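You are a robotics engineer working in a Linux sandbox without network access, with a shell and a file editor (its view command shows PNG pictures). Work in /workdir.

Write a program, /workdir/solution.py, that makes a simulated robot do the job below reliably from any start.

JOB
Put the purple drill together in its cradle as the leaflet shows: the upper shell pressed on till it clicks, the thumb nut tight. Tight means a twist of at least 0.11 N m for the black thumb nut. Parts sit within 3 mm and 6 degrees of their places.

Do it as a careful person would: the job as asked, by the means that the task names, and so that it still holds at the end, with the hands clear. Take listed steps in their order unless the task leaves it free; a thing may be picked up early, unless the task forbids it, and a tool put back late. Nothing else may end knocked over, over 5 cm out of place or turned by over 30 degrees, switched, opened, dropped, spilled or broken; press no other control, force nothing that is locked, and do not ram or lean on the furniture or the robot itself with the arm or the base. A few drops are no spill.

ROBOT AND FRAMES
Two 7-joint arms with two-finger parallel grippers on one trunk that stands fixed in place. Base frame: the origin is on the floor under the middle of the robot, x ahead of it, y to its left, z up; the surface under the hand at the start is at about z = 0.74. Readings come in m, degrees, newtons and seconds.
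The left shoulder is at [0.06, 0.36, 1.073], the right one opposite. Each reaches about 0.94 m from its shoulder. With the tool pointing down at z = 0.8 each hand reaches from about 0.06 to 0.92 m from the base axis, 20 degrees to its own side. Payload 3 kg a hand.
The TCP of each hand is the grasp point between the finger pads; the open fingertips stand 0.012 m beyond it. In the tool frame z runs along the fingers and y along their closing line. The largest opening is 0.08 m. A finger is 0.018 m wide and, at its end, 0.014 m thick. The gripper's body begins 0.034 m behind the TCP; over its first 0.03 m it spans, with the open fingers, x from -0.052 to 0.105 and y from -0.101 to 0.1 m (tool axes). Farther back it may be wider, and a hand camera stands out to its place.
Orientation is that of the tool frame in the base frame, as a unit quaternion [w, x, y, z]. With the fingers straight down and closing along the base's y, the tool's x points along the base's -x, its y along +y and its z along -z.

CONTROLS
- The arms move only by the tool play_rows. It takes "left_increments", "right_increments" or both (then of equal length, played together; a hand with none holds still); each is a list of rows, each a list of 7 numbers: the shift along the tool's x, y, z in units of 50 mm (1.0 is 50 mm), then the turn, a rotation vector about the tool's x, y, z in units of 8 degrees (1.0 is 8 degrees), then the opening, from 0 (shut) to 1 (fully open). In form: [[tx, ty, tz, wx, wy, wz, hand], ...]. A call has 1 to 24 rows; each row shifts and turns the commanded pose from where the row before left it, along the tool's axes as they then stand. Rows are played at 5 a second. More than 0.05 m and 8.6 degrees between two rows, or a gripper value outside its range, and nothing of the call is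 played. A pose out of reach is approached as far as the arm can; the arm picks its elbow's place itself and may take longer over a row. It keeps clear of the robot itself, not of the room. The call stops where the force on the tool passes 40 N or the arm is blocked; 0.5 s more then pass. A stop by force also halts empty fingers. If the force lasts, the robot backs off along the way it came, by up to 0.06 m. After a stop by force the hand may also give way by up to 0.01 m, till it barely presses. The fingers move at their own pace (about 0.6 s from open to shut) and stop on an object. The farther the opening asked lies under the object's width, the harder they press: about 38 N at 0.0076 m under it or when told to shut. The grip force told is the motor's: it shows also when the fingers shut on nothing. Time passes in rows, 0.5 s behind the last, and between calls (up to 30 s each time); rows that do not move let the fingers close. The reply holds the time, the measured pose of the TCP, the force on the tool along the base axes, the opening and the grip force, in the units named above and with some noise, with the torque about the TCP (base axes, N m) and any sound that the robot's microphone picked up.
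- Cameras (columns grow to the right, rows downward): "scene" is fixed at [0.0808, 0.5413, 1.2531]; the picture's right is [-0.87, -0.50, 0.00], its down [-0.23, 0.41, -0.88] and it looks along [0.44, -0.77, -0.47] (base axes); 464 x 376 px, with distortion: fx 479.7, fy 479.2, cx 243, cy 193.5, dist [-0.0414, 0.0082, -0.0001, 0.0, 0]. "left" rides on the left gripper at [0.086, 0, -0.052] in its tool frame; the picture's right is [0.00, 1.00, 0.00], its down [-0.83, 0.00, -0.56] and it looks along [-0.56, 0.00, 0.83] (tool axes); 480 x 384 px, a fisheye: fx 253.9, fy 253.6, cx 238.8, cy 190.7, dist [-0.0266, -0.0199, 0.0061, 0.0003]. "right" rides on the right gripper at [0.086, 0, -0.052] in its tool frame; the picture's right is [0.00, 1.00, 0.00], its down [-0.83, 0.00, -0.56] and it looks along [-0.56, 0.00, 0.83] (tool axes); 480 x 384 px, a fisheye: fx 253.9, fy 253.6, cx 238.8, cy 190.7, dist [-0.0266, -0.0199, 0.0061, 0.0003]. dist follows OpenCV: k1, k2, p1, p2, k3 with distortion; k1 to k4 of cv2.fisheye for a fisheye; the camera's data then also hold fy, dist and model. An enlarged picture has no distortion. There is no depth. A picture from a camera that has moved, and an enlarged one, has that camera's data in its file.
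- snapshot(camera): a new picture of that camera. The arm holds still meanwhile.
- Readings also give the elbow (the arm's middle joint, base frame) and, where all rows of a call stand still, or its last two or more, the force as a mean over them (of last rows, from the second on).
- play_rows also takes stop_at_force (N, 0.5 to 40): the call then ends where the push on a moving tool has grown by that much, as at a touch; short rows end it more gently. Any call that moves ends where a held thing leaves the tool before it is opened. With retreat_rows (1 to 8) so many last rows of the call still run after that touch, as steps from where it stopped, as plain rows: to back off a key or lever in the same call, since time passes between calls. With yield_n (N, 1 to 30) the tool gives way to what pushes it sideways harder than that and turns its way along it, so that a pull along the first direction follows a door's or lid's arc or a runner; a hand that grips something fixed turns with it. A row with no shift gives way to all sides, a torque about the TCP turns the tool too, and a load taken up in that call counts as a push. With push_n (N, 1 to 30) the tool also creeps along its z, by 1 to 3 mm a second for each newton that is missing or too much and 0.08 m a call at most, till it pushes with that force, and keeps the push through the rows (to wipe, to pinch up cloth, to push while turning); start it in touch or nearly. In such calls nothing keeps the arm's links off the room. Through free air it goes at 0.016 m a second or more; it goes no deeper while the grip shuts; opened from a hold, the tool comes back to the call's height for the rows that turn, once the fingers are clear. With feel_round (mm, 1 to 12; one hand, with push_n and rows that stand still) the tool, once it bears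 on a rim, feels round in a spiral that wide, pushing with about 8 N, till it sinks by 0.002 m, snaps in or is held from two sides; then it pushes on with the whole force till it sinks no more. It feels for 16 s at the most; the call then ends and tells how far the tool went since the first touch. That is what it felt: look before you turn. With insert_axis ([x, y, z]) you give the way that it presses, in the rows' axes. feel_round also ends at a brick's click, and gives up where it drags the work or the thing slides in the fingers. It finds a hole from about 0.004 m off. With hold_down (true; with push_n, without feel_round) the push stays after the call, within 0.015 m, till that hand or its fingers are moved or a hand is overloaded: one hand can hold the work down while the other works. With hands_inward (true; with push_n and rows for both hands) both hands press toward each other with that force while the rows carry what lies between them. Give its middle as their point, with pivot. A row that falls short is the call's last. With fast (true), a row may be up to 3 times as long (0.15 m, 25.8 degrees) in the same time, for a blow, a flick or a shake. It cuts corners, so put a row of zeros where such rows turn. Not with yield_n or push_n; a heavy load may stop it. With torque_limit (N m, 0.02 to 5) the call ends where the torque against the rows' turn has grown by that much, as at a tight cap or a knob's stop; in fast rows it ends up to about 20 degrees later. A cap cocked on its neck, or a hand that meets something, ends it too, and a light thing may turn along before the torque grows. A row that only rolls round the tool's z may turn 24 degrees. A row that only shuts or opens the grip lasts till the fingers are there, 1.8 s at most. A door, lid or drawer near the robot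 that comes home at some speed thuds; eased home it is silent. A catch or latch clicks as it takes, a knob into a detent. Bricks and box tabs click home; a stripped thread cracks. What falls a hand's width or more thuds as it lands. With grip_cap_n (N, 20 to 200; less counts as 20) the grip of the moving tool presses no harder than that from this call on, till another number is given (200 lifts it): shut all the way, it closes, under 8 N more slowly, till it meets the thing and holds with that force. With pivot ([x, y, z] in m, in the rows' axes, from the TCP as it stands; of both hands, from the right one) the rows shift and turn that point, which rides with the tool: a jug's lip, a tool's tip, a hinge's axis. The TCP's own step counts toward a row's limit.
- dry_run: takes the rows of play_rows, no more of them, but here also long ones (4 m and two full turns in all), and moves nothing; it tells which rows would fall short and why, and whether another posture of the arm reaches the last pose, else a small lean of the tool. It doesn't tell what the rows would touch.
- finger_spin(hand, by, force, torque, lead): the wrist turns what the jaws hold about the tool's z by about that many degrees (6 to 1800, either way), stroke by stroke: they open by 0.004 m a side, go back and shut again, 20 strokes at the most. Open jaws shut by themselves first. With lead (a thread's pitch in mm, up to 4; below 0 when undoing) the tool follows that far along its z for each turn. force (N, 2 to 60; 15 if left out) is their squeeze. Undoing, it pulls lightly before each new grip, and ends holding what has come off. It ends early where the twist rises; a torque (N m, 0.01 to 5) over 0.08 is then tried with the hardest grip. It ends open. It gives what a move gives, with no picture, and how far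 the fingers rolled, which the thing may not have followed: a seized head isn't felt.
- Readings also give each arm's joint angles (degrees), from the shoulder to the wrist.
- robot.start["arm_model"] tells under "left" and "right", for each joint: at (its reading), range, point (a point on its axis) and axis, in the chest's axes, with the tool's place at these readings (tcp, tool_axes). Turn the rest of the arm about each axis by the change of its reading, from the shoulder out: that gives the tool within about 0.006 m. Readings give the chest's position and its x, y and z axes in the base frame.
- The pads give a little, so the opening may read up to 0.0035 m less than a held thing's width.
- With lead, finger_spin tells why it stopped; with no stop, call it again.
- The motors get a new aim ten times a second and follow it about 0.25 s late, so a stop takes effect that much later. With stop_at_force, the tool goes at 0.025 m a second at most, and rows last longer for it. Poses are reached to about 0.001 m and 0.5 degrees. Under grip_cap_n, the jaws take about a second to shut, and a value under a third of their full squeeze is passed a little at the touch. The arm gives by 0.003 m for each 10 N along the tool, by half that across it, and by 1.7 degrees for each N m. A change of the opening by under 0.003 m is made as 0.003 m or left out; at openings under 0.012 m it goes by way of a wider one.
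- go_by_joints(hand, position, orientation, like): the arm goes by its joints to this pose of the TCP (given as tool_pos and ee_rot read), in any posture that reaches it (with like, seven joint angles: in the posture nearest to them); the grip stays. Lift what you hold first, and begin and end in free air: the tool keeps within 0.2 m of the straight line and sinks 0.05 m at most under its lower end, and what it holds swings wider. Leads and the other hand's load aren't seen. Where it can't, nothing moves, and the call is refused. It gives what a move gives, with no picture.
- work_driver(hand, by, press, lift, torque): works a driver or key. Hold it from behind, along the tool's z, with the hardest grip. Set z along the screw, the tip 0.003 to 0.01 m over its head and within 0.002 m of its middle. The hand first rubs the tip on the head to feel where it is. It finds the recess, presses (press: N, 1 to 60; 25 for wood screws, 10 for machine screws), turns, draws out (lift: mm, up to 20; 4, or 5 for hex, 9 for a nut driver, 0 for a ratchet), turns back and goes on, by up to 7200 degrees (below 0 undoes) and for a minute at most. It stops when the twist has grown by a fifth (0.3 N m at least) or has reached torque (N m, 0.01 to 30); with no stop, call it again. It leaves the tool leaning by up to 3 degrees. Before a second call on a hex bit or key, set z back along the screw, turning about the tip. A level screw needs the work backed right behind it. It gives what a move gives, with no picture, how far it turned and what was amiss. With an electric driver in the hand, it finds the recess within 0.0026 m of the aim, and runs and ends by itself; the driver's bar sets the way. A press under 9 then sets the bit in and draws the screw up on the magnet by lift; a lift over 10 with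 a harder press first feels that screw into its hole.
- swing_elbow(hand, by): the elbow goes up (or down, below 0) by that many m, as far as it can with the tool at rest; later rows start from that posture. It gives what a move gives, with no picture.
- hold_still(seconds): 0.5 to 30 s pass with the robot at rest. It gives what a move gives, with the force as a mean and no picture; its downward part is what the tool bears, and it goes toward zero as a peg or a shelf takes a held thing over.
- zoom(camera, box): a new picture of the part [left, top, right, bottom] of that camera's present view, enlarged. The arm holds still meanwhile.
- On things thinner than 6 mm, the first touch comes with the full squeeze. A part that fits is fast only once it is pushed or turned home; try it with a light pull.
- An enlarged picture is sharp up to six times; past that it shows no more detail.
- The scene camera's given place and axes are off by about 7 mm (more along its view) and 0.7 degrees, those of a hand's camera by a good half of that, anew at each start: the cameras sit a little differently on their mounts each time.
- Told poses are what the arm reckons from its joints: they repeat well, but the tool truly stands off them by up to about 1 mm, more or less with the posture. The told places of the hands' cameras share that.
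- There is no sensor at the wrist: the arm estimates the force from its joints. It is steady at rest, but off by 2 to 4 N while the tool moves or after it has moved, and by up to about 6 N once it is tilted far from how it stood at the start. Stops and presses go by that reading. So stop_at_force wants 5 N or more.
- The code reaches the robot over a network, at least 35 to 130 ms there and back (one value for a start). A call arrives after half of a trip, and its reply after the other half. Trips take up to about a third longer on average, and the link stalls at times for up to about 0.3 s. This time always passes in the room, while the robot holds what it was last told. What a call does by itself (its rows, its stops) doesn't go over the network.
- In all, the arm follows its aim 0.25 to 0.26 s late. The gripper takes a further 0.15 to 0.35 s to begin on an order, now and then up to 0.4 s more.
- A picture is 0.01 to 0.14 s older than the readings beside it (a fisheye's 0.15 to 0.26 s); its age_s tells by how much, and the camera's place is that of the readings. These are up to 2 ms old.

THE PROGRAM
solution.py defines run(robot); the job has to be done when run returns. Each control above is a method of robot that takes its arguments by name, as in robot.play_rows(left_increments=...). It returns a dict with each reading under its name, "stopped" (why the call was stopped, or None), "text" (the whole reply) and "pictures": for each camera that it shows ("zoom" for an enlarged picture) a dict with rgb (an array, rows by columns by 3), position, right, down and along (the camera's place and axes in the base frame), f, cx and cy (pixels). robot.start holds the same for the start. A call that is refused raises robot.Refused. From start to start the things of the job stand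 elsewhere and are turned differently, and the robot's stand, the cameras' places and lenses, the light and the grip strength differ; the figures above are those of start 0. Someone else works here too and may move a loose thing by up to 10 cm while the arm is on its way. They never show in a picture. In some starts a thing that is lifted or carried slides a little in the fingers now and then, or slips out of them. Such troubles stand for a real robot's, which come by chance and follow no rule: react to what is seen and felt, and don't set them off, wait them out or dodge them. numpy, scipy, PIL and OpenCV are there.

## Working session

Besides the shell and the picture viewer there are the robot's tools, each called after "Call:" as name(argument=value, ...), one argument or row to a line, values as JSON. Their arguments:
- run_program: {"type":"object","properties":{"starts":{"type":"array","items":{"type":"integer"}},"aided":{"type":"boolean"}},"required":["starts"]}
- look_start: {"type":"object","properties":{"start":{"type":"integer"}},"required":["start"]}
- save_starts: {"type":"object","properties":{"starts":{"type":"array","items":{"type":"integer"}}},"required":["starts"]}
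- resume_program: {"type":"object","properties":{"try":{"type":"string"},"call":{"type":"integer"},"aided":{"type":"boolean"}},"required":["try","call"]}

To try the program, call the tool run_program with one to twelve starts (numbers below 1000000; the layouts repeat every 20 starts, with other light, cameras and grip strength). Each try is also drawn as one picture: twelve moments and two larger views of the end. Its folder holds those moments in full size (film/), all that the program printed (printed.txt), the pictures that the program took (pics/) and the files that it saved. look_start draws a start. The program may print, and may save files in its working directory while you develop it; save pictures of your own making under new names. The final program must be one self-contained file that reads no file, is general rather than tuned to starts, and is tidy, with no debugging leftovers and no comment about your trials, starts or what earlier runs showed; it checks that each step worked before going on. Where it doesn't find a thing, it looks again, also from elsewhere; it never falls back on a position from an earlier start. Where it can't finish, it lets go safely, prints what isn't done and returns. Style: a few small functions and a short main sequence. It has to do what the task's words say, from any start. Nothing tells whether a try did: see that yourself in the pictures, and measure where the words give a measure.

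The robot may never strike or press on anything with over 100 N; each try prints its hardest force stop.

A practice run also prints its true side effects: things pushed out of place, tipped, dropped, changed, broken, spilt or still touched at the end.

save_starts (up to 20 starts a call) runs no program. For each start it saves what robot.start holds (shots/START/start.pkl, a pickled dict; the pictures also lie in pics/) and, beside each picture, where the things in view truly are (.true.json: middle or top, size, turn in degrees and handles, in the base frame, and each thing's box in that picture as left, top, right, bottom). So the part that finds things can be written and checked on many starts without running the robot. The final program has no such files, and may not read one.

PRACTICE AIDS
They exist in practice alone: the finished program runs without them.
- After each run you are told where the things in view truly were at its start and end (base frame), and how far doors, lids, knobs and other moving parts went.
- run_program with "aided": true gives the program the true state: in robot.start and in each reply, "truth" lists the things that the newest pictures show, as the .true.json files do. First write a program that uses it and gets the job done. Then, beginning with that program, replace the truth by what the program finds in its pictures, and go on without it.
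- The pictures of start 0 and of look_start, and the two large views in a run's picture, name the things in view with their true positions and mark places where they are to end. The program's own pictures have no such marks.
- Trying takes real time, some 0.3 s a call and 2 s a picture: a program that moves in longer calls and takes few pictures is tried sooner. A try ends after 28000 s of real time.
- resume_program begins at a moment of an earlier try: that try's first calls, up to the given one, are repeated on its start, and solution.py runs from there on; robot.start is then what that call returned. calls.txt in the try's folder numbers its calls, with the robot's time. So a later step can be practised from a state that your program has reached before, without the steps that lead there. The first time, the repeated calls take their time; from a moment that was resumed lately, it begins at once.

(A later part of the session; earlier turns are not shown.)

Call:
run_program(
  starts=[240,241,242,243,244,245,246,247,248,249,250,251],
)

```text
start 240: the program ran to its end; ended at 1153 s after 804 calls; force stops 0; side effects: none; picture: runs/043_start240/film.png
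truly, at the start (base frame, m): drill motor middle [0.779, -0.1, 0.758], turned -78.0 degrees; drill gearbox middle [0.661, -0.386, 0.762], turned -62.0 degrees; trigger switch middle [0.763, -0.22, 0.752], turned 87.0 degrees; speed control board middle [0.425, -0.602, 0.751], turned 86.0 degrees; contact block middle [0.445, -0.104, 0.751], turned 74.0 degrees; work light middle [0.526, -0.388, 0.75], turned -23.0 degrees; direction slider middle [0.455, -0.269, 0.769], turned -62.0 degrees; bit holder middle [0.713, -0.571, 0.746], turned -68.0 degrees; upper drill shell middle [0.579, 0.066, 0.755], turned 44.0 degrees; black thumb nut middle [0.473, -0.439, 0.749], turned 154.0 degrees; slider stand middle [0.455, -0.269, 0.752], turned -62.0 degrees; battery cell middle [0.592, 0.243, 0.766], turned 90.0 degrees; battery cell middle [0.538, 0.243, 0.766], turned 90.0 degrees; battery cover middle [0.705, 0.27, 0.776], turned -90.0 degrees; battery cell middle [0.592, 0.297, 0.766], turned 90.0 degrees; battery cell middle [0.538, 0.297, 0.766], turned 90.0 degrees
truly, at the end (base frame, m): drill motor middle [0.69, -0.129, 0.779], turned -90.0 degrees; drill gearbox middle [0.69, -0.23, 0.779], turned -90.0 degrees; trigger switch middle [0.635, -0.162, 0.779], turned -90.0 degrees; contact block middle [0.532, -0.141, 0.779], turned -90.0 degrees; work light middle [0.542, -0.189, 0.779], turned -90.0 degrees; direction slider middle [0.66, -0.154, 0.779], turned -90.0 degrees; bit holder middle [0.542, -0.13, 0.806], turned -90.0 degrees; upper drill shell middle [0.62, -0.153, 0.794], turned -90.0 degrees; black thumb nut middle [0.542, -0.106, 0.822], turned 36.0 degrees; battery cell middle [0.538, 0.583, 0.766], turned 90.0 degrees; battery cell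 middle [0.538, 0.297, 0.766], turned 90.0 degrees; slider stand middle [0.455, -0.269, 0.752], turned -62.0 degrees; battery case middle [0.6, 0.437, 0.761], turned -90.0 degrees; battery cell middle [0.538, 0.637, 0.766], turned 90.0 degrees; battery cell middle [0.592, 0.583, 0.766], turned 90.0 degrees; battery cell middle [0.592, 0.297, 0.766], turned 90.0 degrees
The drill is together.

start 241: the program ran to its end; ended at 1087 s after 684 calls; force stops 0; side effects: none; picture: runs/043_start241/film.png
truly, at the start (base frame, m): drill motor middle [0.449, -0.162, 0.758], turned 41.0 degrees; drill gearbox middle [0.732, -0.201, 0.762], turned -99.0 degrees; trigger switch middle [0.642, -0.271, 0.752], turned 113.0 degrees; speed control board middle [0.647, -0.34, 0.751], turned -12.0 degrees; contact block middle [0.878, -0.2, 0.751], turned -73.0 degrees; work light middle [0.713, -0.088, 0.75], turned 98.0 degrees; direction slider middle [0.583, -0.123, 0.769], turned -100.0 degrees; bit holder middle [0.518, -0.016, 0.746], turned -115.0 degrees; upper drill shell middle [0.683, 0.217, 0.755], turned 89.0 degrees; black thumb nut middle [0.551, -0.374, 0.749], turned 149.0 degrees; slider stand middle [0.583, -0.123, 0.752], turned -100.0 degrees; lower drill shell middle [0.67, 0.047, 0.79], turned -90.0 degrees; battery cell middle [0.588, 0.443, 0.766], turned 90.0 degrees; battery cell middle [0.642, 0.443, 0.766], turned 90.0 degrees; cell stand middle [0.615, 0.47, 0.748], turned -90.0 degrees; battery cell middle [0.588, 0.497, 0.766], turned 90.0 degrees
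truly, at the end (base frame, m): drill motor middle [0.74, 0.072, 0.779], turned -90.0 degrees; drill gearbox middle [0.74, -0.03, 0.779], turned -90.0 degrees; trigger switch middle [0.685, 0.039, 0.779], turned -90.0 degrees; speed control board middle [0.638, 0.065, 0.779], turned -90.0 degrees; contact block middle [0.581, 0.059, 0.779], turned -90.0 degrees; work light middle [0.592, 0.011, 0.779], turned -90.0 degrees; direction slider middle [0.71, 0.047, 0.779], turned 90.0 degrees; bit holder middle [0.593, 0.07, 0.806], turned -89.0 degrees; upper drill shell middle [0.671, 0.048, 0.794], turned -90.0 degrees; black thumb nut middle [0.592, 0.094, 0.822], turned 64.0 degrees; battery cell middle [0.588, 0.443, 0.766], turned 90.0 degrees; battery cell middle [0.588, 0.497, 0.766], turned 90.0 degrees; cell stand middle [0.615, 0.47, 0.748], turned -90.0 degrees; battery cell middle [0.642, 0.443, 0.766], turned 90.0 degrees; battery cell middle [0.642, 0.497, 0.766], turned 90.0 degrees; battery case middle [0.65, 0.638, 0.761], turned -90.0 degrees
The drill is together.

start 242: the program ran to its end; ended at 1045 s after 680 calls; force stops 0; side effects: none; picture: runs/043_start242/film.png
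truly, at the start (base frame, m): drill motor middle [0.656, -0.266, 0.758], turned 100.0 degrees; drill gearbox middle [0.738, -0.334, 0.762], turned 84.0 degrees; trigger switch middle [0.626, -0.175, 0.752], turned 104.0 degrees; speed control board middle [0.617, -0.411, 0.751], turned 101.0 degrees; contact block middle [0.423, 0.02, 0.751], turned -128.0 degrees; work light middle [0.462, -0.339, 0.75], turned 165.0 degrees; direction slider middle [0.501, -0.124, 0.769], turned -95.0 degrees; bit holder middle [0.538, -0.219, 0.746], turned -9.0 degrees; upper drill shell middle [0.471, 0.232, 0.755], turned 117.0 degrees; black thumb nut middle [0.494, -0.29, 0.749], turned -60.0 degrees; slider stand middle [0.501, -0.124, 0.752], turned -95.0 degrees; lower drill shell middle [0.621, -0.003, 0.79], turned -90.0 degrees; battery cell middle [0.538, 0.393, 0.766], turned 90.0 degrees; battery cell middle [0.592, 0.393, 0.766], turned 90.0 degrees; cell stand middle [0.565, 0.42, 0.748], turned -90.0 degrees; battery cell middle [0.538, 0.447, 0.766], turned 90.0 degrees
truly, at the end (base frame, m): drill motor middle [0.69, 0.02, 0.779], turned -90.0 degrees; drill gearbox middle [0.691, -0.081, 0.779], turned -90.0 degrees; trigger switch middle [0.635, -0.013, 0.779], turned -89.0 degrees; speed control board middle [0.588, 0.014, 0.779], turned 90.0 degrees; contact block middle [0.532, 0.008, 0.779], turned -89.0 degrees; work light middle [0.543, -0.04, 0.779], turned -90.0 degrees; direction slider middle [0.66, -0.005, 0.779], turned 90.0 degrees; bit holder middle [0.542, 0.019, 0.806], turned -90.0 degrees; upper drill shell middle [0.621, -0.004, 0.794], turned -90.0 degrees; black thumb nut middle [0.542, 0.042, 0.822], turned -142.0 degrees;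 battery cell middle [0.538, 0.447, 0.766], turned 90.0 degrees; battery cell middle [0.538, 0.393, 0.766], turned 90.0 degrees; battery cell middle [0.592, 0.447, 0.766], turned 90.0 degrees; cell stand middle [0.565, 0.42, 0.748], turned -90.0 degrees; battery cell middle [0.592, 0.393, 0.766], turned 90.0 degrees; battery case middle [0.6, 0.588, 0.761], turned -90.0 degrees
Mishap: the fingers did not close on the trigger switch
The drill is together.

start 243: the program ran to its end; ended at 1586 s after 926 calls; force stops 0; side effects: none; picture: runs/043_start243/film.png
truly, at the start (base frame, m): drill motor middle [0.559, 0.036, 0.758], turned 0.0 degrees; drill gearbox middle [0.893, -0.355, 0.762], turned -142.0 degrees; trigger switch middle [0.693, -0.386, 0.752], turned -165.0 degrees; speed control board middle [0.479, -0.321, 0.751], turned -113.0 degrees; contact block middle [0.596, -0.175, 0.751], turned 159.0 degrees; work light middle [0.575, -0.233, 0.75], turned -115.0 degrees; direction slider middle [0.544, -0.052, 0.769], turned -82.0 degrees; bit holder middle [0.777, -0.313, 0.746], turned 122.0 degrees; upper drill shell middle [0.686, 0.203, 0.755], turned 28.0 degrees; black thumb nut middle [0.675, -0.284, 0.749], turned -54.0 degrees; lower drill shell middle [0.771, -0.003, 0.79], turned -90.0 degrees; slider stand middle [0.544, -0.052, 0.752], turned -82.0 degrees; battery cell middle [0.688, 0.393, 0.766], turned 90.0 degrees; battery cell middle [0.742, 0.393, 0.766], turned 90.0 degrees; cell stand middle [0.715, 0.42, 0.748], turned -90.0 degrees; battery cell middle [0.688, 0.447, 0.766], turned 90.0 degrees
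truly, at the end (base frame, m): drill motor middle [0.84, 0.021, 0.779], turned -90.0 degrees; drill gearbox middle [0.84, -0.081, 0.779], turned -91.0 degrees; trigger switch middle [0.785, -0.012, 0.779], turned -91.0 degrees; speed control board middle [0.738, 0.016, 0.779], turned 89.0 degrees; contact block middle [0.682, 0.011, 0.779], turned -91.0 degrees; work light middle [0.692, -0.038, 0.779], turned -91.0 degrees; direction slider middle [0.81, -0.004, 0.779], turned -90.0 degrees; bit holder middle [0.692, 0.021, 0.806], turned -90.0 degrees; upper drill shell middle [0.77, -0.002, 0.794], turned -91.0 degrees; black thumb nut middle [0.692, 0.044, 0.822], turned -157.0 degrees; battery cell middle [0.688, 0.447, 0.766], turned 90.0 degrees; battery cell middle [0.688, 0.393, 0.766], turned 90.0 degrees
Mishap: the right arm was stopped: stopped in row 2 (right hand): the held thing left the tool; the commanded pose is now the measured one
Mishap: the trigger switch has slid too far in the fingers
Mishap: the right arm was stopped: stopped in row 6 (right hand): the held thing left the tool; the commanded pose is now the measured one
The drill is together.

start 244: the program ran to its end; ended at 1142 s after 698 calls; force stops 0; side effects: none; picture: runs/043_start244/film.png
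truly, at the start (base frame, m): drill motor middle [0.743, -0.134, 0.758], turned 151.0 degrees; drill gearbox middle [0.83, -0.199, 0.762], turned 87.0 degrees; trigger switch middle [0.529, -0.144, 0.752], turned 17.0 degrees; speed control board middle [0.569, 0.076, 0.751], turned -127.0 degrees; contact block middle [0.447, -0.115, 0.751], turned -119.0 degrees; work light middle [0.645, -0.09, 0.75], turned 135.0 degrees; direction slider middle [0.544, -0.061, 0.769], turned -114.0 degrees; bit holder middle [0.626, -0.222, 0.746], turned -115.0 degrees; upper drill shell middle [0.71, 0.271, 0.755], turned -140.0 degrees; black thumb nut middle [0.685, -0.305, 0.749], turned 126.0 degrees; lower drill shell middle [0.72, 0.047, 0.79], turned -90.0 degrees; slider stand middle [0.544, -0.061, 0.752], turned -114.0 degrees; battery cell middle [0.638, 0.443, 0.766], turned 90.0 degrees; battery cell middle [0.692, 0.443, 0.766], turned 90.0 degrees; cell stand middle [0.665, 0.47, 0.748], turned -90.0 degrees; battery cell middle [0.638, 0.497, 0.766], turned 90.0 degrees
truly, at the end (base frame, m): drill motor middle [0.79, 0.071, 0.779], turned -89.0 degrees; drill gearbox middle [0.79, -0.031, 0.779], turned -90.0 degrees; trigger switch middle [0.735, 0.038, 0.779], turned -90.0 degrees; speed control board middle [0.688, 0.065, 0.779], turned 90.0 degrees; contact block middle [0.632, 0.059, 0.779], turned -90.0 degrees; work light middle [0.642, 0.01, 0.779], turned -90.0 degrees; direction slider middle [0.76, 0.046, 0.779], turned -90.0 degrees; bit holder middle [0.642, 0.07, 0.806], turned -90.0 degrees; upper drill shell middle [0.72, 0.047, 0.794], turned -90.0 degrees; black thumb nut middle [0.641, 0.093, 0.822], turned 39.0 degrees; battery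 cell middle [0.638, 0.443, 0.766], turned 90.0 degrees; battery cell middle [0.638, 0.497, 0.766], turned 90.0 degrees; cell stand middle [0.665, 0.47, 0.748], turned -90.0 degrees; battery cell middle [0.692, 0.443, 0.766], turned 90.0 degrees; battery cell middle [0.692, 0.497, 0.766], turned 90.0 degrees
The drill is together.

start 245: the program ran to its end; ended at 1200 s after 771 calls; force stops 0; side effects: none; picture: runs/043_start245/film.png
truly, at the start (base frame, m): drill motor middle [0.622, -0.204, 0.758], turned -175.0 degrees; drill gearbox middle [0.783, -0.172, 0.762], turned -108.0 degrees; trigger switch middle [0.489, 0.003, 0.752], turned -45.0 degrees; speed control board middle [0.486, -0.096, 0.751], turned 91.0 degrees; contact block middle [0.683, -0.413, 0.751], turned -100.0 degrees; work light middle [0.449, -0.184, 0.75], turned -44.0 degrees; direction slider middle [0.617, -0.116, 0.769], turned -126.0 degrees; bit holder middle [0.776, -0.312, 0.746], turned 35.0 degrees; upper drill shell middle [0.681, 0.254, 0.755], turned 11.0 degrees; black thumb nut middle [0.848, -0.288, 0.749], turned 75.0 degrees; lower drill shell middle [0.671, 0.047, 0.79], turned -90.0 degrees; slider stand middle [0.617, -0.116, 0.752], turned -126.0 degrees; battery cell middle [0.588, 0.443, 0.766], turned 90.0 degrees; battery cell middle [0.642, 0.443, 0.766], turned 90.0 degrees
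truly, at the end (base frame, m): drill motor middle [0.74, 0.07, 0.779], turned -91.0 degrees; drill gearbox middle [0.739, -0.031, 0.779], turned -90.0 degrees; trigger switch middle [0.685, 0.038, 0.779], turned -91.0 degrees; speed control board middle [0.638, 0.065, 0.779], turned -91.0 degrees; contact block middle [0.581, 0.06, 0.779], turned -91.0 degrees; work light middle [0.591, 0.012, 0.779], turned -91.0 degrees; direction slider middle [0.71, 0.046, 0.779], turned 90.0 degrees; bit holder middle [0.592, 0.071, 0.806], turned -91.0 degrees; upper drill shell middle [0.67, 0.047, 0.794], turned -91.0 degrees; black thumb nut middle [0.592, 0.094, 0.822], turned 129.0 degrees; battery cell middle [0.588, 0.443, 0.766], turned 90.0 degrees; battery cell middle [0.588, 0.497, 0.766], turned 90.0 degrees; cell stand middle [0.615, 0.47, 0.748], turned -90.0 degrees; battery cell middle [0.642, 0.443, 0.766], turned 90.0 degrees; battery cell middle [0.642, 0.497, 0.766], turned 90.0 degrees; battery case middle [0.65, 0.637, 0.761], turned -90.0 degrees
Mishap: the gearbox is not down in its seat
The drill is together.

start 246: the program ran to its end; ended at 1071 s after 677 calls; force stops 0; side effects: none; picture: runs/043_start246/film.png
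truly, at the start (base frame, m): drill motor middle [0.796, -0.183, 0.758], turned -1.0 degrees; drill gearbox middle [0.758, -0.346, 0.762], turned -9.0 degrees; trigger switch middle [0.697, -0.465, 0.752], turned -12.0 degrees; speed control board middle [0.528, -0.013, 0.751], turned 48.0 degrees; contact block middle [0.511, -0.277, 0.751], turned -16.0 degrees; work light middle [0.729, -0.251, 0.75], turned -122.0 degrees; direction slider middle [0.48, -0.121, 0.769], turned -61.0 degrees; bit holder middle [0.631, -0.247, 0.746], turned 111.0 degrees; upper drill shell middle [0.719, 0.157, 0.755], turned -133.0 degrees; black thumb nut middle [0.597, -0.404, 0.749], turned 139.0 degrees; lower drill shell middle [0.671, -0.053, 0.79], turned -90.0 degrees; battery cell middle [0.642, 0.343, 0.766], turned 90.0 degrees; slider stand middle [0.48, -0.121, 0.752], turned -61.0 degrees; battery cell middle [0.588, 0.343, 0.766], turned 90.0 degrees; battery cover middle [0.755, 0.37, 0.776], turned -90.0 degrees; cell stand middle [0.615, 0.37, 0.748], turned -90.0 degrees
truly, at the end (base frame, m): drill motor middle [0.741, -0.029, 0.779], turned -91.0 degrees; drill gearbox middle [0.739, -0.13, 0.779], turned -91.0 degrees; trigger switch middle [0.685, -0.062, 0.779], turned -91.0 degrees; speed control board middle [0.638, -0.034, 0.779], turned -91.0 degrees; contact block middle [0.581, -0.04, 0.779], turned -90.0 degrees; work light middle [0.591, -0.088, 0.779], turned -90.0 degrees; direction slider middle [0.71, -0.054, 0.779], turned 90.0 degrees; bit holder middle [0.592, -0.029, 0.806], turned -91.0 degrees; upper drill shell middle [0.67, -0.053, 0.794], turned -91.0 degrees; black thumb nut middle [0.592, -0.006, 0.822], turned 22.0 degrees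; battery cell middle [0.588, 0.397, 0.766], turned 90.0 degrees; battery cell middle [0.588, 0.343, 0.766], turned 90.0 degrees; battery cell middle [0.642, 0.397, 0.766], turned 90.0 degrees; cell stand middle [0.615, 0.37, 0.748], turned -90.0 degrees; battery cell middle [0.642, 0.343, 0.766], turned 90.0 degrees; battery case middle [0.65, 0.538, 0.761], turned -90.0 degrees
Mishap: the fingers did not close on the bit holder
The drill is together.

start 247: the program ran to its end; ended at 1107 s after 692 calls; force stops 0; side effects: none; picture: runs/043_start247/film.png
truly, at the start (base frame, m): drill motor middle [0.656, -0.071, 0.758], turned 132.0 degrees; drill gearbox middle [0.739, -0.27, 0.762], turned -90.0 degrees; trigger switch middle [0.661, -0.209, 0.752], turned -4.0 degrees; speed control board middle [0.658, 0.22, 0.751], turned -105.0 degrees; contact block middle [0.631, -0.344, 0.751], turned -44.0 degrees; work light middle [0.761, -0.107, 0.75], turned 69.0 degrees; direction slider middle [0.522, -0.02, 0.769], turned -89.0 degrees; bit holder middle [0.364, -0.055, 0.746], turned -65.0 degrees; upper drill shell middle [0.479, 0.319, 0.755], turned -173.0 degrees; black thumb nut middle [0.453, -0.156, 0.749], turned 25.0 degrees; lower drill shell middle [0.62, 0.097, 0.79], turned -90.0 degrees; slider stand middle [0.522, -0.02, 0.752], turned -89.0 degrees; purple drill leaflet middle [0.895, 0.063, 0.873], turned -90.0 degrees
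truly, at the end (base frame, m): drill motor middle [0.69, 0.122, 0.779], turned -89.0 degrees; drill gearbox middle [0.691, 0.02, 0.779], turned -89.0 degrees; trigger switch middle [0.635, 0.088, 0.779], turned -89.0 degrees; speed control board middle [0.587, 0.114, 0.779], turned 90.0 degrees; contact block middle [0.532, 0.108, 0.779], turned -90.0 degrees; work light middle [0.543, 0.06, 0.779], turned -90.0 degrees; direction slider middle [0.66, 0.097, 0.779], turned 90.0 degrees; bit holder middle [0.542, 0.119, 0.806], turned -90.0 degrees; upper drill shell middle [0.62, 0.097, 0.794], turned -89.0 degrees; black thumb nut middle [0.542, 0.143, 0.822], turned -64.0 degrees; battery cell middle [0.538, 0.493, 0.766], turned 90.0 degrees; battery cell middle [0.538, 0.547, 0.766], turned 90.0 degrees; battery cell middle [0.592, 0.493, 0.766], turned 90.0 degrees; cell stand middle [0.565, 0.52, 0.748], turned -90.0 degrees; battery cell middle [0.592, 0.547, 0.766], turned 90.0 degrees; battery cover middle [0.705, 0.52, 0.776], turned -90.0 degrees
The drill is together.

start 248: the program ran to its end; ended at 1012 s after 656 calls; force stops 0; side effects: none; picture: runs/043_start248/film.png
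truly, at the start (base frame, m): drill motor middle [0.385, -0.15, 0.758], turned -178.0 degrees; drill gearbox middle [0.695, -0.128, 0.762], turned 100.0 degrees; trigger switch middle [0.573, -0.19, 0.752], turned -102.0 degrees; speed control board middle [0.62, -0.295, 0.751], turned 83.0 degrees; contact block middle [0.454, -0.23, 0.751], turned 7.0 degrees; work light middle [0.767, -0.162, 0.75], turned -63.0 degrees; direction slider middle [0.521, -0.033, 0.769], turned -79.0 degrees; bit holder middle [0.804, -0.218, 0.746], turned 161.0 degrees; upper drill shell middle [0.551, 0.24, 0.755], turned -3.0 degrees; black thumb nut middle [0.623, -0.075, 0.749], turned 67.0 degrees; lower drill shell middle [0.67, 0.047, 0.79], turned -90.0 degrees; slider stand middle [0.521, -0.033, 0.752], turned -79.0 degrees; battery cell middle [0.588, 0.443, 0.766], turned 90.0 degrees; battery cell middle [0.642, 0.443, 0.766], turned 90.0 degrees
truly, at the end (base frame, m): drill motor middle [0.74, 0.072, 0.779], turned -90.0 degrees; drill gearbox middle [0.74, -0.03, 0.779], turned -90.0 degrees; trigger switch middle [0.685, 0.039, 0.779], turned -90.0 degrees; speed control board middle [0.638, 0.066, 0.779], turned -90.0 degrees; contact block middle [0.582, 0.06, 0.779], turned -90.0 degrees; work light middle [0.592, 0.012, 0.779], turned -90.0 degrees; direction slider middle [0.71, 0.046, 0.779], turned -90.0 degrees; bit holder middle [0.592, 0.071, 0.806], turned -90.0 degrees; upper drill shell middle [0.67, 0.048, 0.794], turned -90.0 degrees; black thumb nut middle [0.592, 0.094, 0.822], turned 0.0 degrees; battery cell middle [0.588, 0.443, 0.766], turned 90.0 degrees; battery cell middle [0.588, 0.497, 0.766], turned 90.0 degrees; cell stand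 middle [0.615, 0.47, 0.748], turned -90.0 degrees; battery cell middle [0.642, 0.443, 0.766], turned 90.0 degrees; battery cell middle [0.642, 0.497, 0.766], turned 90.0 degrees; battery case middle [0.65, 0.638, 0.761], turned -90.0 degrees
The drill is together.

start 249: the program ran to its end; ended at 1046 s after 661 calls; force stops 0; side effects: none; picture: runs/043_start249/film.png
truly, at the start (base frame, m): drill motor middle [0.545, -0.421, 0.758], turned 132.0 degrees; drill gearbox middle [0.737, -0.235, 0.762], turned -78.0 degrees; trigger switch middle [0.632, -0.137, 0.752], turned 61.0 degrees; speed control board middle [0.373, -0.055, 0.751], turned 127.0 degrees; contact block middle [0.57, -0.318, 0.751], turned 30.0 degrees; work light middle [0.47, -0.269, 0.75], turned -67.0 degrees; direction slider middle [0.458, -0.088, 0.769], turned -70.0 degrees; bit holder middle [0.424, -0.259, 0.746], turned 99.0 degrees; upper drill shell middle [0.625, 0.203, 0.755], turned 35.0 degrees; black thumb nut middle [0.623, -0.282, 0.749], turned 174.0 degrees; lower drill shell middle [0.621, -0.003, 0.79], turned -90.0 degrees; slider stand middle [0.458, -0.088, 0.752], turned -70.0 degrees; battery cell middle [0.538, 0.393, 0.766], turned 90.0 degrees; battery cell middle [0.592, 0.393, 0.766], turned 90.0 degrees; cell stand middle [0.565, 0.42, 0.748], turned -90.0 degrees; battery cell middle [0.538, 0.447, 0.766], turned 90.0 degrees
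truly, at the end (base frame, m): drill motor middle [0.69, 0.02, 0.779], turned -90.0 degrees; drill gearbox middle [0.689, -0.081, 0.779], turned -91.0 degrees; trigger switch middle [0.634, -0.012, 0.779], turned -91.0 degrees; speed control board middle [0.588, 0.016, 0.779], turned -90.0 degrees; contact block middle [0.532, 0.01, 0.779], turned -91.0 degrees; work light middle [0.542, -0.039, 0.779], turned -91.0 degrees; direction slider middle [0.66, -0.004, 0.779], turned 90.0 degrees; bit holder middle [0.542, 0.02, 0.806], turned -90.0 degrees; upper drill shell middle [0.62, -0.003, 0.794], turned -90.0 degrees; black thumb nut middle [0.542, 0.044, 0.822], turned 83.0 degrees; battery cell middle [0.538, 0.447, 0.766], turned 90.0 degrees; battery cell middle [0.538, 0.393, 0.766], turned 90.0 degrees; battery cell middle [0.592, 0.447, 0.766], turned 90.0 degrees; cell stand middle [0.565, 0.42, 0.748], turned -90.0 degrees; battery cell middle [0.592, 0.393, 0.766], turned 90.0 degrees; battery case middle [0.6, 0.587, 0.761], turned -90.0 degrees
The drill is together.

start 250: the program ran to its end; ended at 2064 s after 1083 calls; force stops 0; side effects: none; picture: runs/043_start250/film.png
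truly, at the start (base frame, m): drill motor middle [0.776, -0.1, 0.758], turned -85.0 degrees; drill gearbox middle [0.74, -0.436, 0.762], turned -145.0 degrees; trigger switch middle [0.468, -0.432, 0.752], turned 121.0 degrees; speed control board middle [0.7, 0.047, 0.751], turned -177.0 degrees; contact block middle [0.768, -0.181, 0.751], turned -40.0 degrees; work light middle [0.687, -0.27, 0.75], turned 29.0 degrees; direction slider middle [0.482, -0.164, 0.769], turned -79.0 degrees; bit holder middle [0.622, -0.231, 0.746], turned -67.0 degrees; upper drill shell middle [0.509, 0.111, 0.755], turned -156.0 degrees; black thumb nut middle [0.76, -0.242, 0.749], turned 15.0 degrees; lower drill shell middle [0.621, -0.103, 0.79], turned -90.0 degrees; slider stand middle [0.482, -0.164, 0.752], turned -79.0 degrees; battery cell middle [0.538, 0.293, 0.766], turned 90.0 degrees; battery cell middle [0.592, 0.293, 0.766], turned 90.0 degrees; cell stand middle [0.565, 0.32, 0.748], turned -90.0 degrees; battery cell middle [0.538, 0.347, 0.766], turned 90.0 degrees
truly, at the end (base frame, m): drill motor middle [0.69, -0.079, 0.779], turned -91.0 degrees; drill gearbox middle [0.689, -0.18, 0.779], turned -90.0 degrees; trigger switch middle [0.634, -0.112, 0.779], turned -90.0 degrees; speed control board middle [0.587, -0.085, 0.779], turned 90.0 degrees; contact block middle [0.531, -0.09, 0.779], turned -90.0 degrees; work light middle [0.541, -0.139, 0.779], turned -90.0 degrees; direction slider middle [0.66, -0.104, 0.779], turned -90.0 degrees; bit holder middle [0.541, -0.08, 0.806], turned -90.0 degrees; upper drill shell middle [0.619, -0.102, 0.794], turned -90.0 degrees; black thumb nut middle [0.541, -0.056, 0.822], turned 85.0 degrees;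 battery cell middle [0.538, 0.347, 0.766], turned 90.0 degrees; battery cell middle [0.538, 0.293, 0.766], turned 90.0 degrees; battery case middle [0.6, 0.487, 0.761], turned -90.0 degrees; battery cell middle [0.592, 0.347, 0.766], turned 90.0 degrees; battery cell middle [0.538, 0.633, 0.766], turned 90.0 degrees; cell stand middle [0.565, 0.32, 0.748], turned -90.0 degrees
Mishap: the speed board is not where it was
Mishap: the speed board is not where it was
The drill is together.

start 251: the program ran to its end; ended at 1327 s after 814 calls; force stops 0; side effects: none; picture: runs/043_start251/film.png
truly, at the start (base frame, m): drill motor middle [0.698, -0.234, 0.758], turned -64.0 degrees; drill gearbox middle [0.79, -0.336, 0.762], turned -97.0 degrees; trigger switch middle [0.486, -0.379, 0.752], turned -153.0 degrees; speed control board middle [0.833, -0.076, 0.751], turned -18.0 degrees; contact block middle [0.81, 0.103, 0.751], turned 134.0 degrees; work light middle [0.393, -0.394, 0.75], turned -161.0 degrees; direction slider middle [0.564, -0.167, 0.769], turned -95.0 degrees; bit holder middle [0.809, -0.466, 0.746], turned 167.0 degrees; upper drill shell middle [0.674, 0.158, 0.755], turned -12.0 degrees; black thumb nut middle [0.82, -0.152, 0.749], turned 95.0 degrees; lower drill shell middle [0.671, -0.053, 0.79], turned -90.0 degrees; battery cell middle [0.642, 0.343, 0.766], turned 90.0 degrees; slider stand middle [0.564, -0.167, 0.752], turned -95.0 degrees; battery cell middle [0.588, 0.343, 0.766], turned 90.0 degrees; battery cover middle [0.755, 0.37, 0.776], turned -90.0 degrees; cell stand middle [0.615, 0.37, 0.748], turned -90.0 degrees
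truly, at the end (base frame, m): drill motor middle [0.74, -0.029, 0.779], turned -91.0 degrees; drill gearbox middle [0.739, -0.131, 0.779], turned -91.0 degrees; trigger switch middle [0.685, -0.062, 0.779], turned -91.0 degrees; speed control board middle [0.638, -0.035, 0.779], turned 89.0 degrees; contact block middle [0.582, -0.04, 0.779], turned -90.0 degrees; direction slider middle [0.711, -0.054, 0.779], turned -90.0 degrees; bit holder middle [0.593, -0.029, 0.806], turned -91.0 degrees; upper drill shell middle [0.671, -0.053, 0.794], turned -91.0 degrees; black thumb nut middle [0.593, -0.006, 0.822], turned -13.0 degrees; battery cell middle [0.588, 0.397, 0.766], turned 90.0 degrees; battery cell middle [0.588, 0.343, 0.766], turned 90.0 degrees; battery cell middle [0.642, 0.397, 0.766], turned 90.0 degrees; cell stand middle [0.615, 0.37, 0.748], turned -90.0 degrees; battery cell middle [0.642, 0.343, 0.766], turned 90.0 degrees; battery case middle [0.65, 0.538, 0.761], turned -90.0 degrees; battery cell middle [0.588, 0.683, 0.766], turned 90.0 degrees
Mishap: the right arm was stopped: stopped in row 18 (right hand): the held thing left the tool; the commanded pose is now the measured one
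The drill is together.
```

```bash
cd /workdir; ls runs/043_start240 runs/043_start240/film; ls runs/043_start240/pics | wc -l; ls runs/043_start240/pics | tail -30; cat runs/043_start240/printed.txt; grep -n "finger_spin" runs/043_start24*/calls.txt | cut -c1-260 | head -30; cat pic.py
```

```text
runs/043_start240:
calls.txt
film
film.png
pics
printed.txt
solution.py

runs/043_start240/film:
00_0s.png
01_36s.png
02_79s.png
03_115s.png
04_170s.png
05_281s.png
06_393s.png
07_544s.png
08_750s.png
09_879s.png
10_1029s.png
11_1153s.png
252
769_zoom.json
769_zoom.png
772_zoom.json
772_zoom.png
778_zoom.json
778_zoom.png
786_zoom.json
786_zoom.png
791_zoom.json
791_zoom.png
796_zoom.json
796_zoom.png
801_zoom.json
801_zoom.png
806_zoom.json
806_zoom.png
809_zoom.json
809_zoom.png
815_zoom.json
815_zoom.png
822_zoom.json
822_zoom.png
828_zoom.json
828_zoom.png
833_zoom.json
833_zoom.png
842_zoom.json
842_zoom.png
849_zoom.json
849_zoom.png
The drill is together.
runs/043_start240/calls.txt:777:777 1028.6 s finger_spin
runs/043_start240/calls.txt:785:785 1091.2 s finger_spin
runs/043_start240/calls.txt:792:792 1137.3 s finger_spin
runs/043_start241/calls.txt:662:662 966.4 s finger_spin
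runs/043_start241/calls.txt:666:666 1030.4 s finger_spin
runs/043_start241/calls.txt:672:672 1069.1 s finger_spin
runs/043_start242/calls.txt:645:645 921.4 s finger_spin
runs/043_start242/calls.txt:657:657 987.5 s finger_spin
runs/043_start242/calls.txt:668:668 1028.2 s finger_spin
runs/043_start243/calls.txt:906:906 1464.2 s finger_spin
runs/043_start243/calls.txt:910:910 1528.9 s finger_spin
runs/043_start243/calls.txt:914:914 1568.8 s finger_spin
runs/043_start244/calls.txt:671:671 1016.1 s finger_spin
runs/043_start244/calls.txt:681:681 1085.1 s finger_spin
runs/043_start244/calls.txt:686:686 1124.1 s finger_spin
runs/043_start245/calls.txt:749:749 1081.9 s finger_spin
runs/043_start245/calls.txt:755:755 1146.3 s finger_spin
runs/043_start245/calls.txt:759:759 1183.3 s finger_spin
runs/043_start246/calls.txt:647:647 944.6 s finger_spin
runs/043_start246/calls.txt:652:652 1010.2 s finger_spin
runs/043_start246/calls.txt:665:665 1055.3 s finger_spin
runs/043_start247/calls.txt:669:669 976.9 s finger_spin
runs/043_start247/calls.txt:674:674 1041.7 s finger_spin
runs/043_start247/calls.txt:680:680 1089.8 s finger_spin
runs/043_start248/calls.txt:625:625 882.1 s finger_spin
runs/043_start248/calls.txt:640:640 955.5 s finger_spin
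runs/043_start248/calls.txt:644:644 994.9 s finger_spin
runs/043_start249/calls.txt:633:633 921.9 s finger_spin
runs/043_start249/calls.txt:641:641 984.1 s finger_spin
runs/043_start249/calls.txt:649:649 1029.3 s finger_spin
import glob,sys
def pic(run,call):
    "file of the zoom picture taken at this call of a run folder"
    d=glob.glob(f'/workdir/runs/{run}')[0]
    calls=[int(l.split()[0]) for l in open(d+'/calls.txt') if l.split()[-1]=='zoom']
    files=sorted(glob.glob(d+'/pics/*_zoom.png'),key=lambda f:int(f.split('/')[-1].split('_')[0]))
    k=max(i for i,c in enumerate(calls) if c<=call)
    return files[k]
if __name__=='__main__':
    from mont import mont
    fs=[pic(sys.argv[1],int(c)) for c in sys.argv[2:]]; print(fs); mont(fs,min(3,len(fs)),'/workdir/tmp/m.png',1)
```

View /workdir/runs/043_start240/film.png

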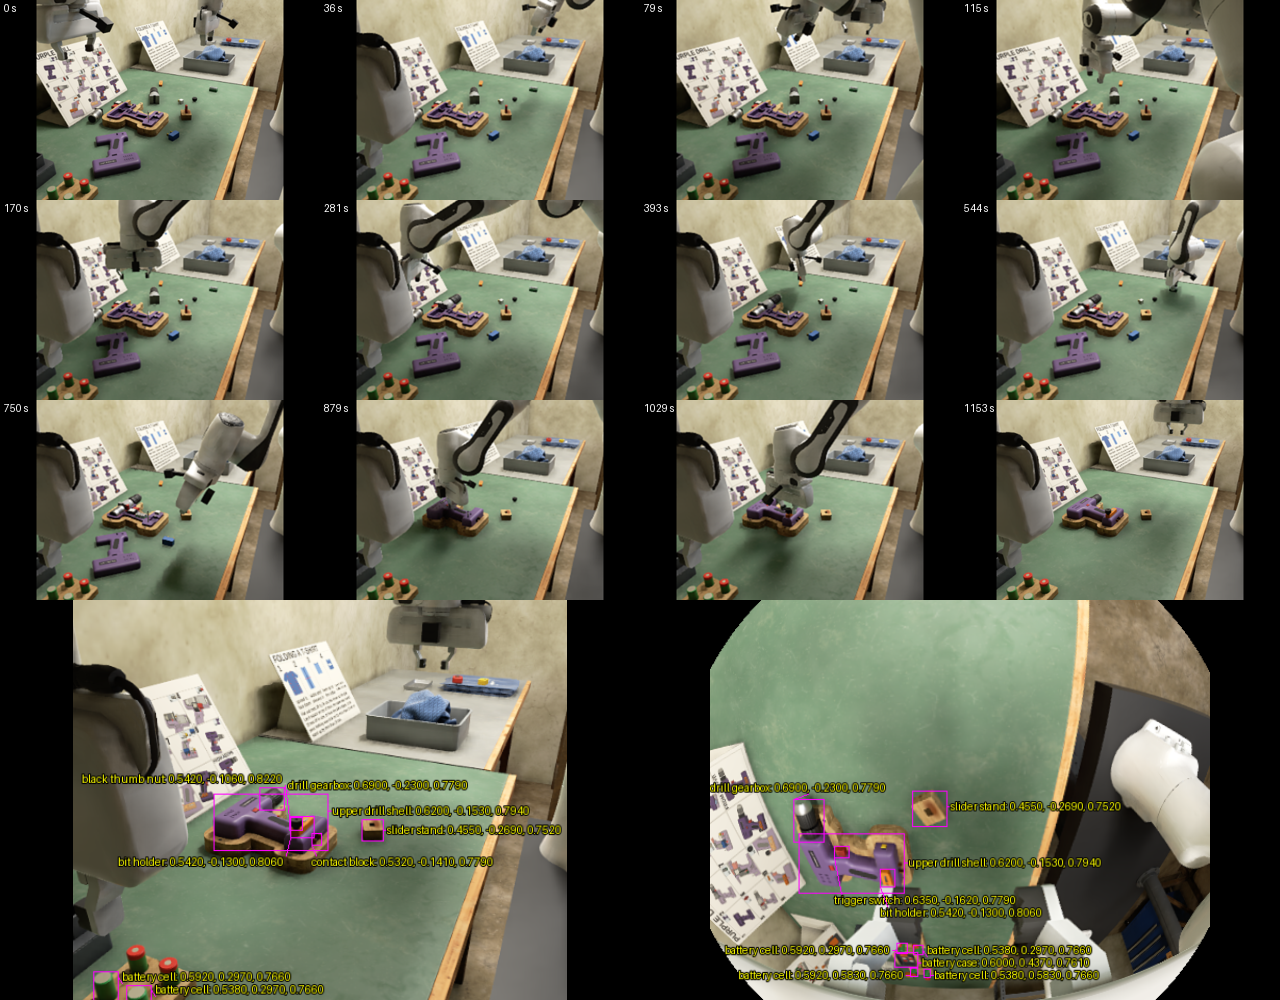

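```bash
cd /workdir && cat mont.py; cat > t77.py <<'E'
import sys,glob,json,numpy as np,cv2
def sheet(run,t0,t1,out):
    d=f'/workdir/runs/{run}'
    calls=[(int(l.split()[0]),float(l.split()[1])) for l in open(d+'/calls.txt') if l.split()[-1]=='zoom']
    files=sorted(glob.glob(d+'/pics/*_zoom.png'),key=lambda f:int(f.split('/')[-1].split('_')[0]))
    ims=[]
    for (c,t),f in zip(calls,files):
        if t0<=t<=t1:
            im=cv2.imread(f); s=300/max(im.shape[:2]); im=cv2.resize(im,None,fx=s,fy=s,interpolation=cv2.INTER_AREA)
            can=np.zeros((300,300,3),np.uint8); can[:im.shape[0],:im.shape[1]]=im
            cv2.putText(can,f'{c} {t:.0f}s',(4,14),0,0.5,(0,255,255),1); ims.append(can)
    while len(ims)%5: ims.append(ims[0]*0)
    cv2.imwrite(out,np.vstack([np.hstack(ims[i:i+5]) for i in range(0,len(ims),5)]))
sheet(sys.argv[1],float(sys.argv[2]),float(sys.argv[3]),sys.argv[4])
E
python t77.py 043_start240 730 880 tmp/a.png; python t77.py 043_start251 880 1060 tmp/b.png; ls runs/043_start251/film
```

```text
import sys,cv2,numpy as np
def mont(files,cols,out,scale=1):
    ims=[cv2.imread(f) if isinstance(f,str) else f for f in files]
    h=max(i.shape[0] for i in ims);w=max(i.shape[1] for i in ims)
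    rows=(len(ims)+cols-1)//cols
    M=np.zeros((rows*h,cols*w,3),np.uint8)
    for k,i in enumerate(ims):
        M[k//cols*h:k//cols*h+i.shape[0],k%cols*w:k%cols*w+i.shape[1]]=i
    if scale!=1: M=cv2.resize(M,None,fx=scale,fy=scale,interpolation=cv2.INTER_CUBIC if scale>1 else cv2.INTER_AREA)
    cv2.imwrite(out,M)
if __name__=='__main__':
    mont(sys.argv[4:],int(sys.argv[2]),sys.argv[1],float(sys.argv[3]))
00_0s.png
01_37s.png
02_85s.png
03_123s.png
04_204s.png
05_286s.png
06_394s.png
07_577s.png
08_814s.png
09_951s.png
10_1112s.png
11_1327s.png
```

View /workdir/tmp/a.png

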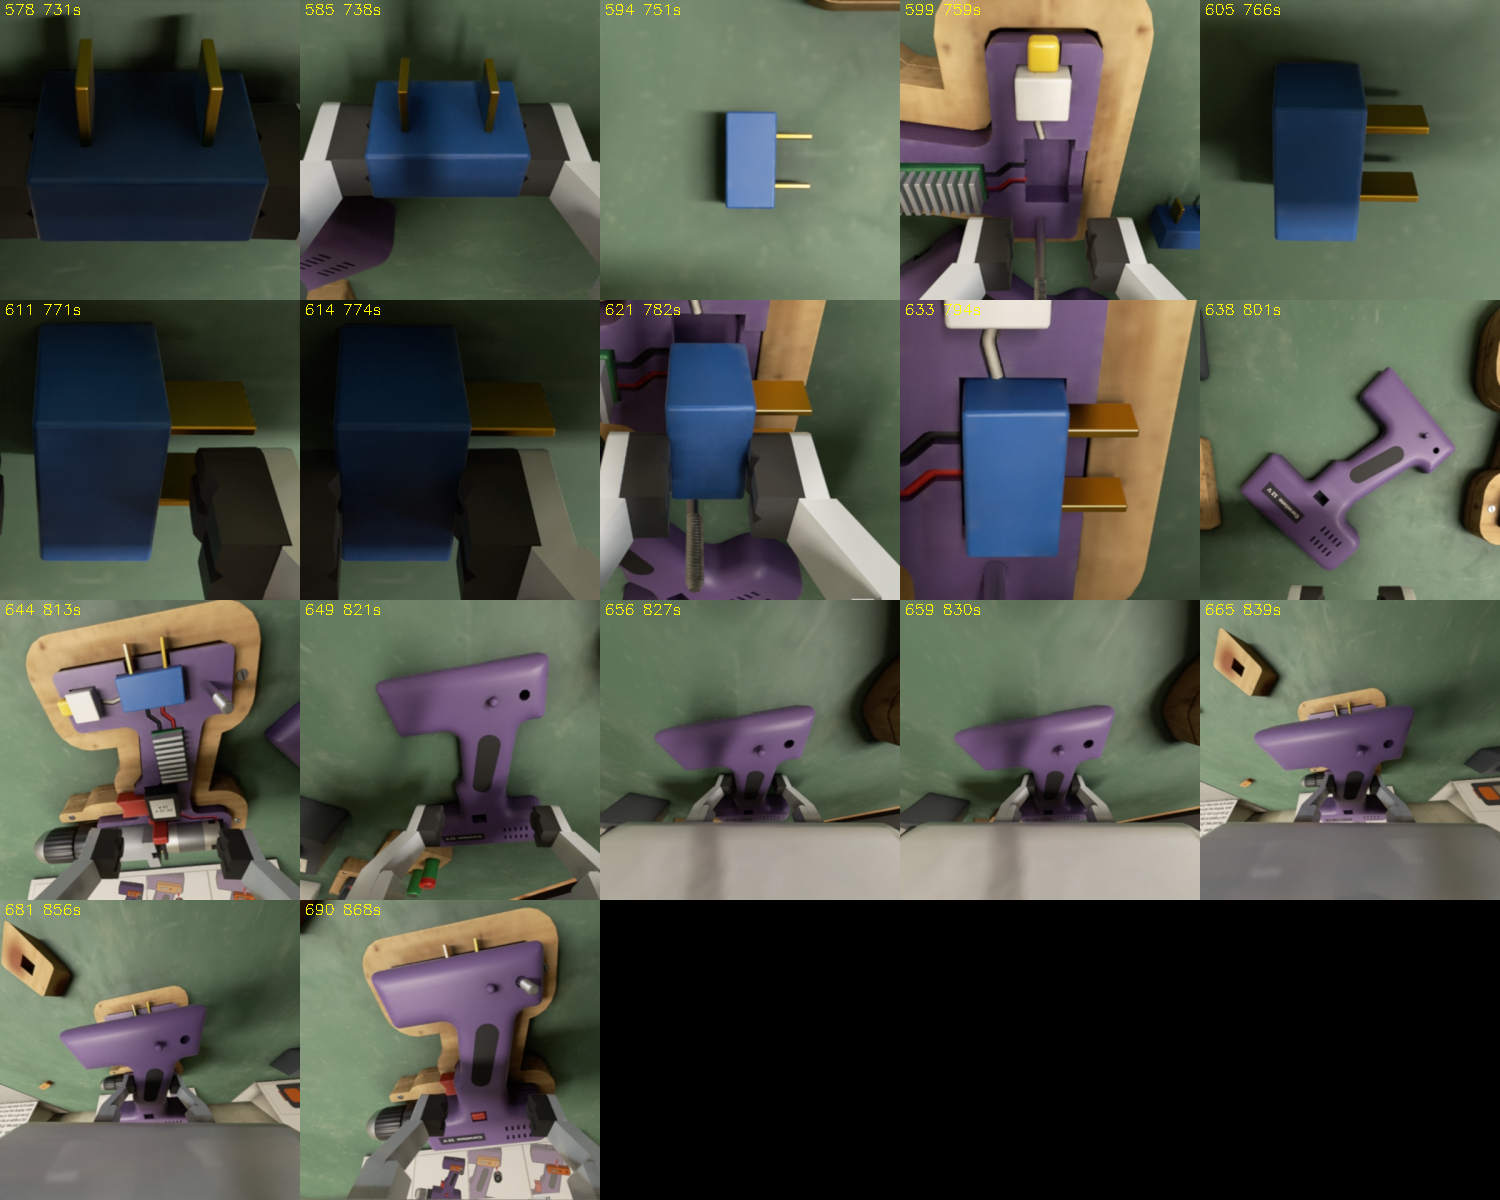

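View /workdir/tmp/b.png

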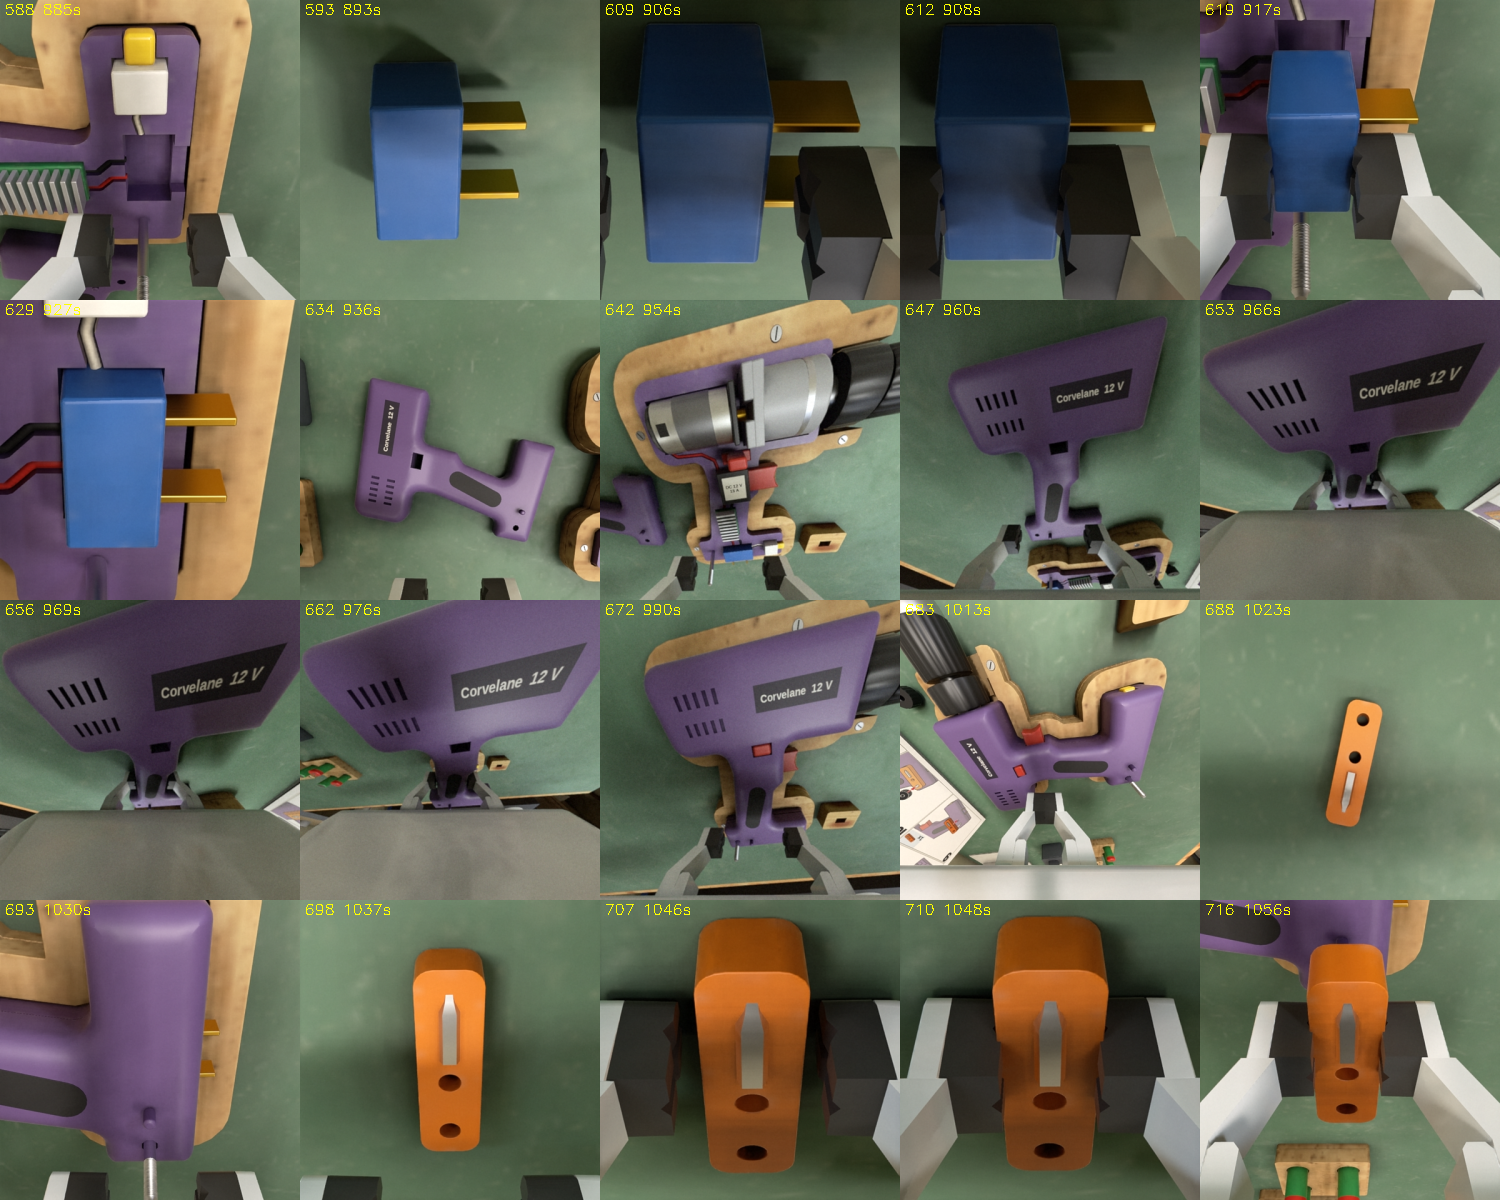

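```bash
cd /workdir && ls runs/043_start250/film; sed -i 's/300/200/g; s/%5/%8/; s/i+5/i+8/; s/len(ims),5/len(ims),8/' t77.py; python t77.py 043_start250 480 1560 tmp/a.png; python -c "
import cv2; print(cv2.imread('/workdir/tmp/a.png').shape)"
```

```text
00_0s.png
01_52s.png
02_94s.png
03_154s.png
04_278s.png
05_434s.png
06_639s.png
07_878s.png
08_1112s.png
09_1421s.png
10_1681s.png
11_2064s.png
(2200, 1600, 3)
```

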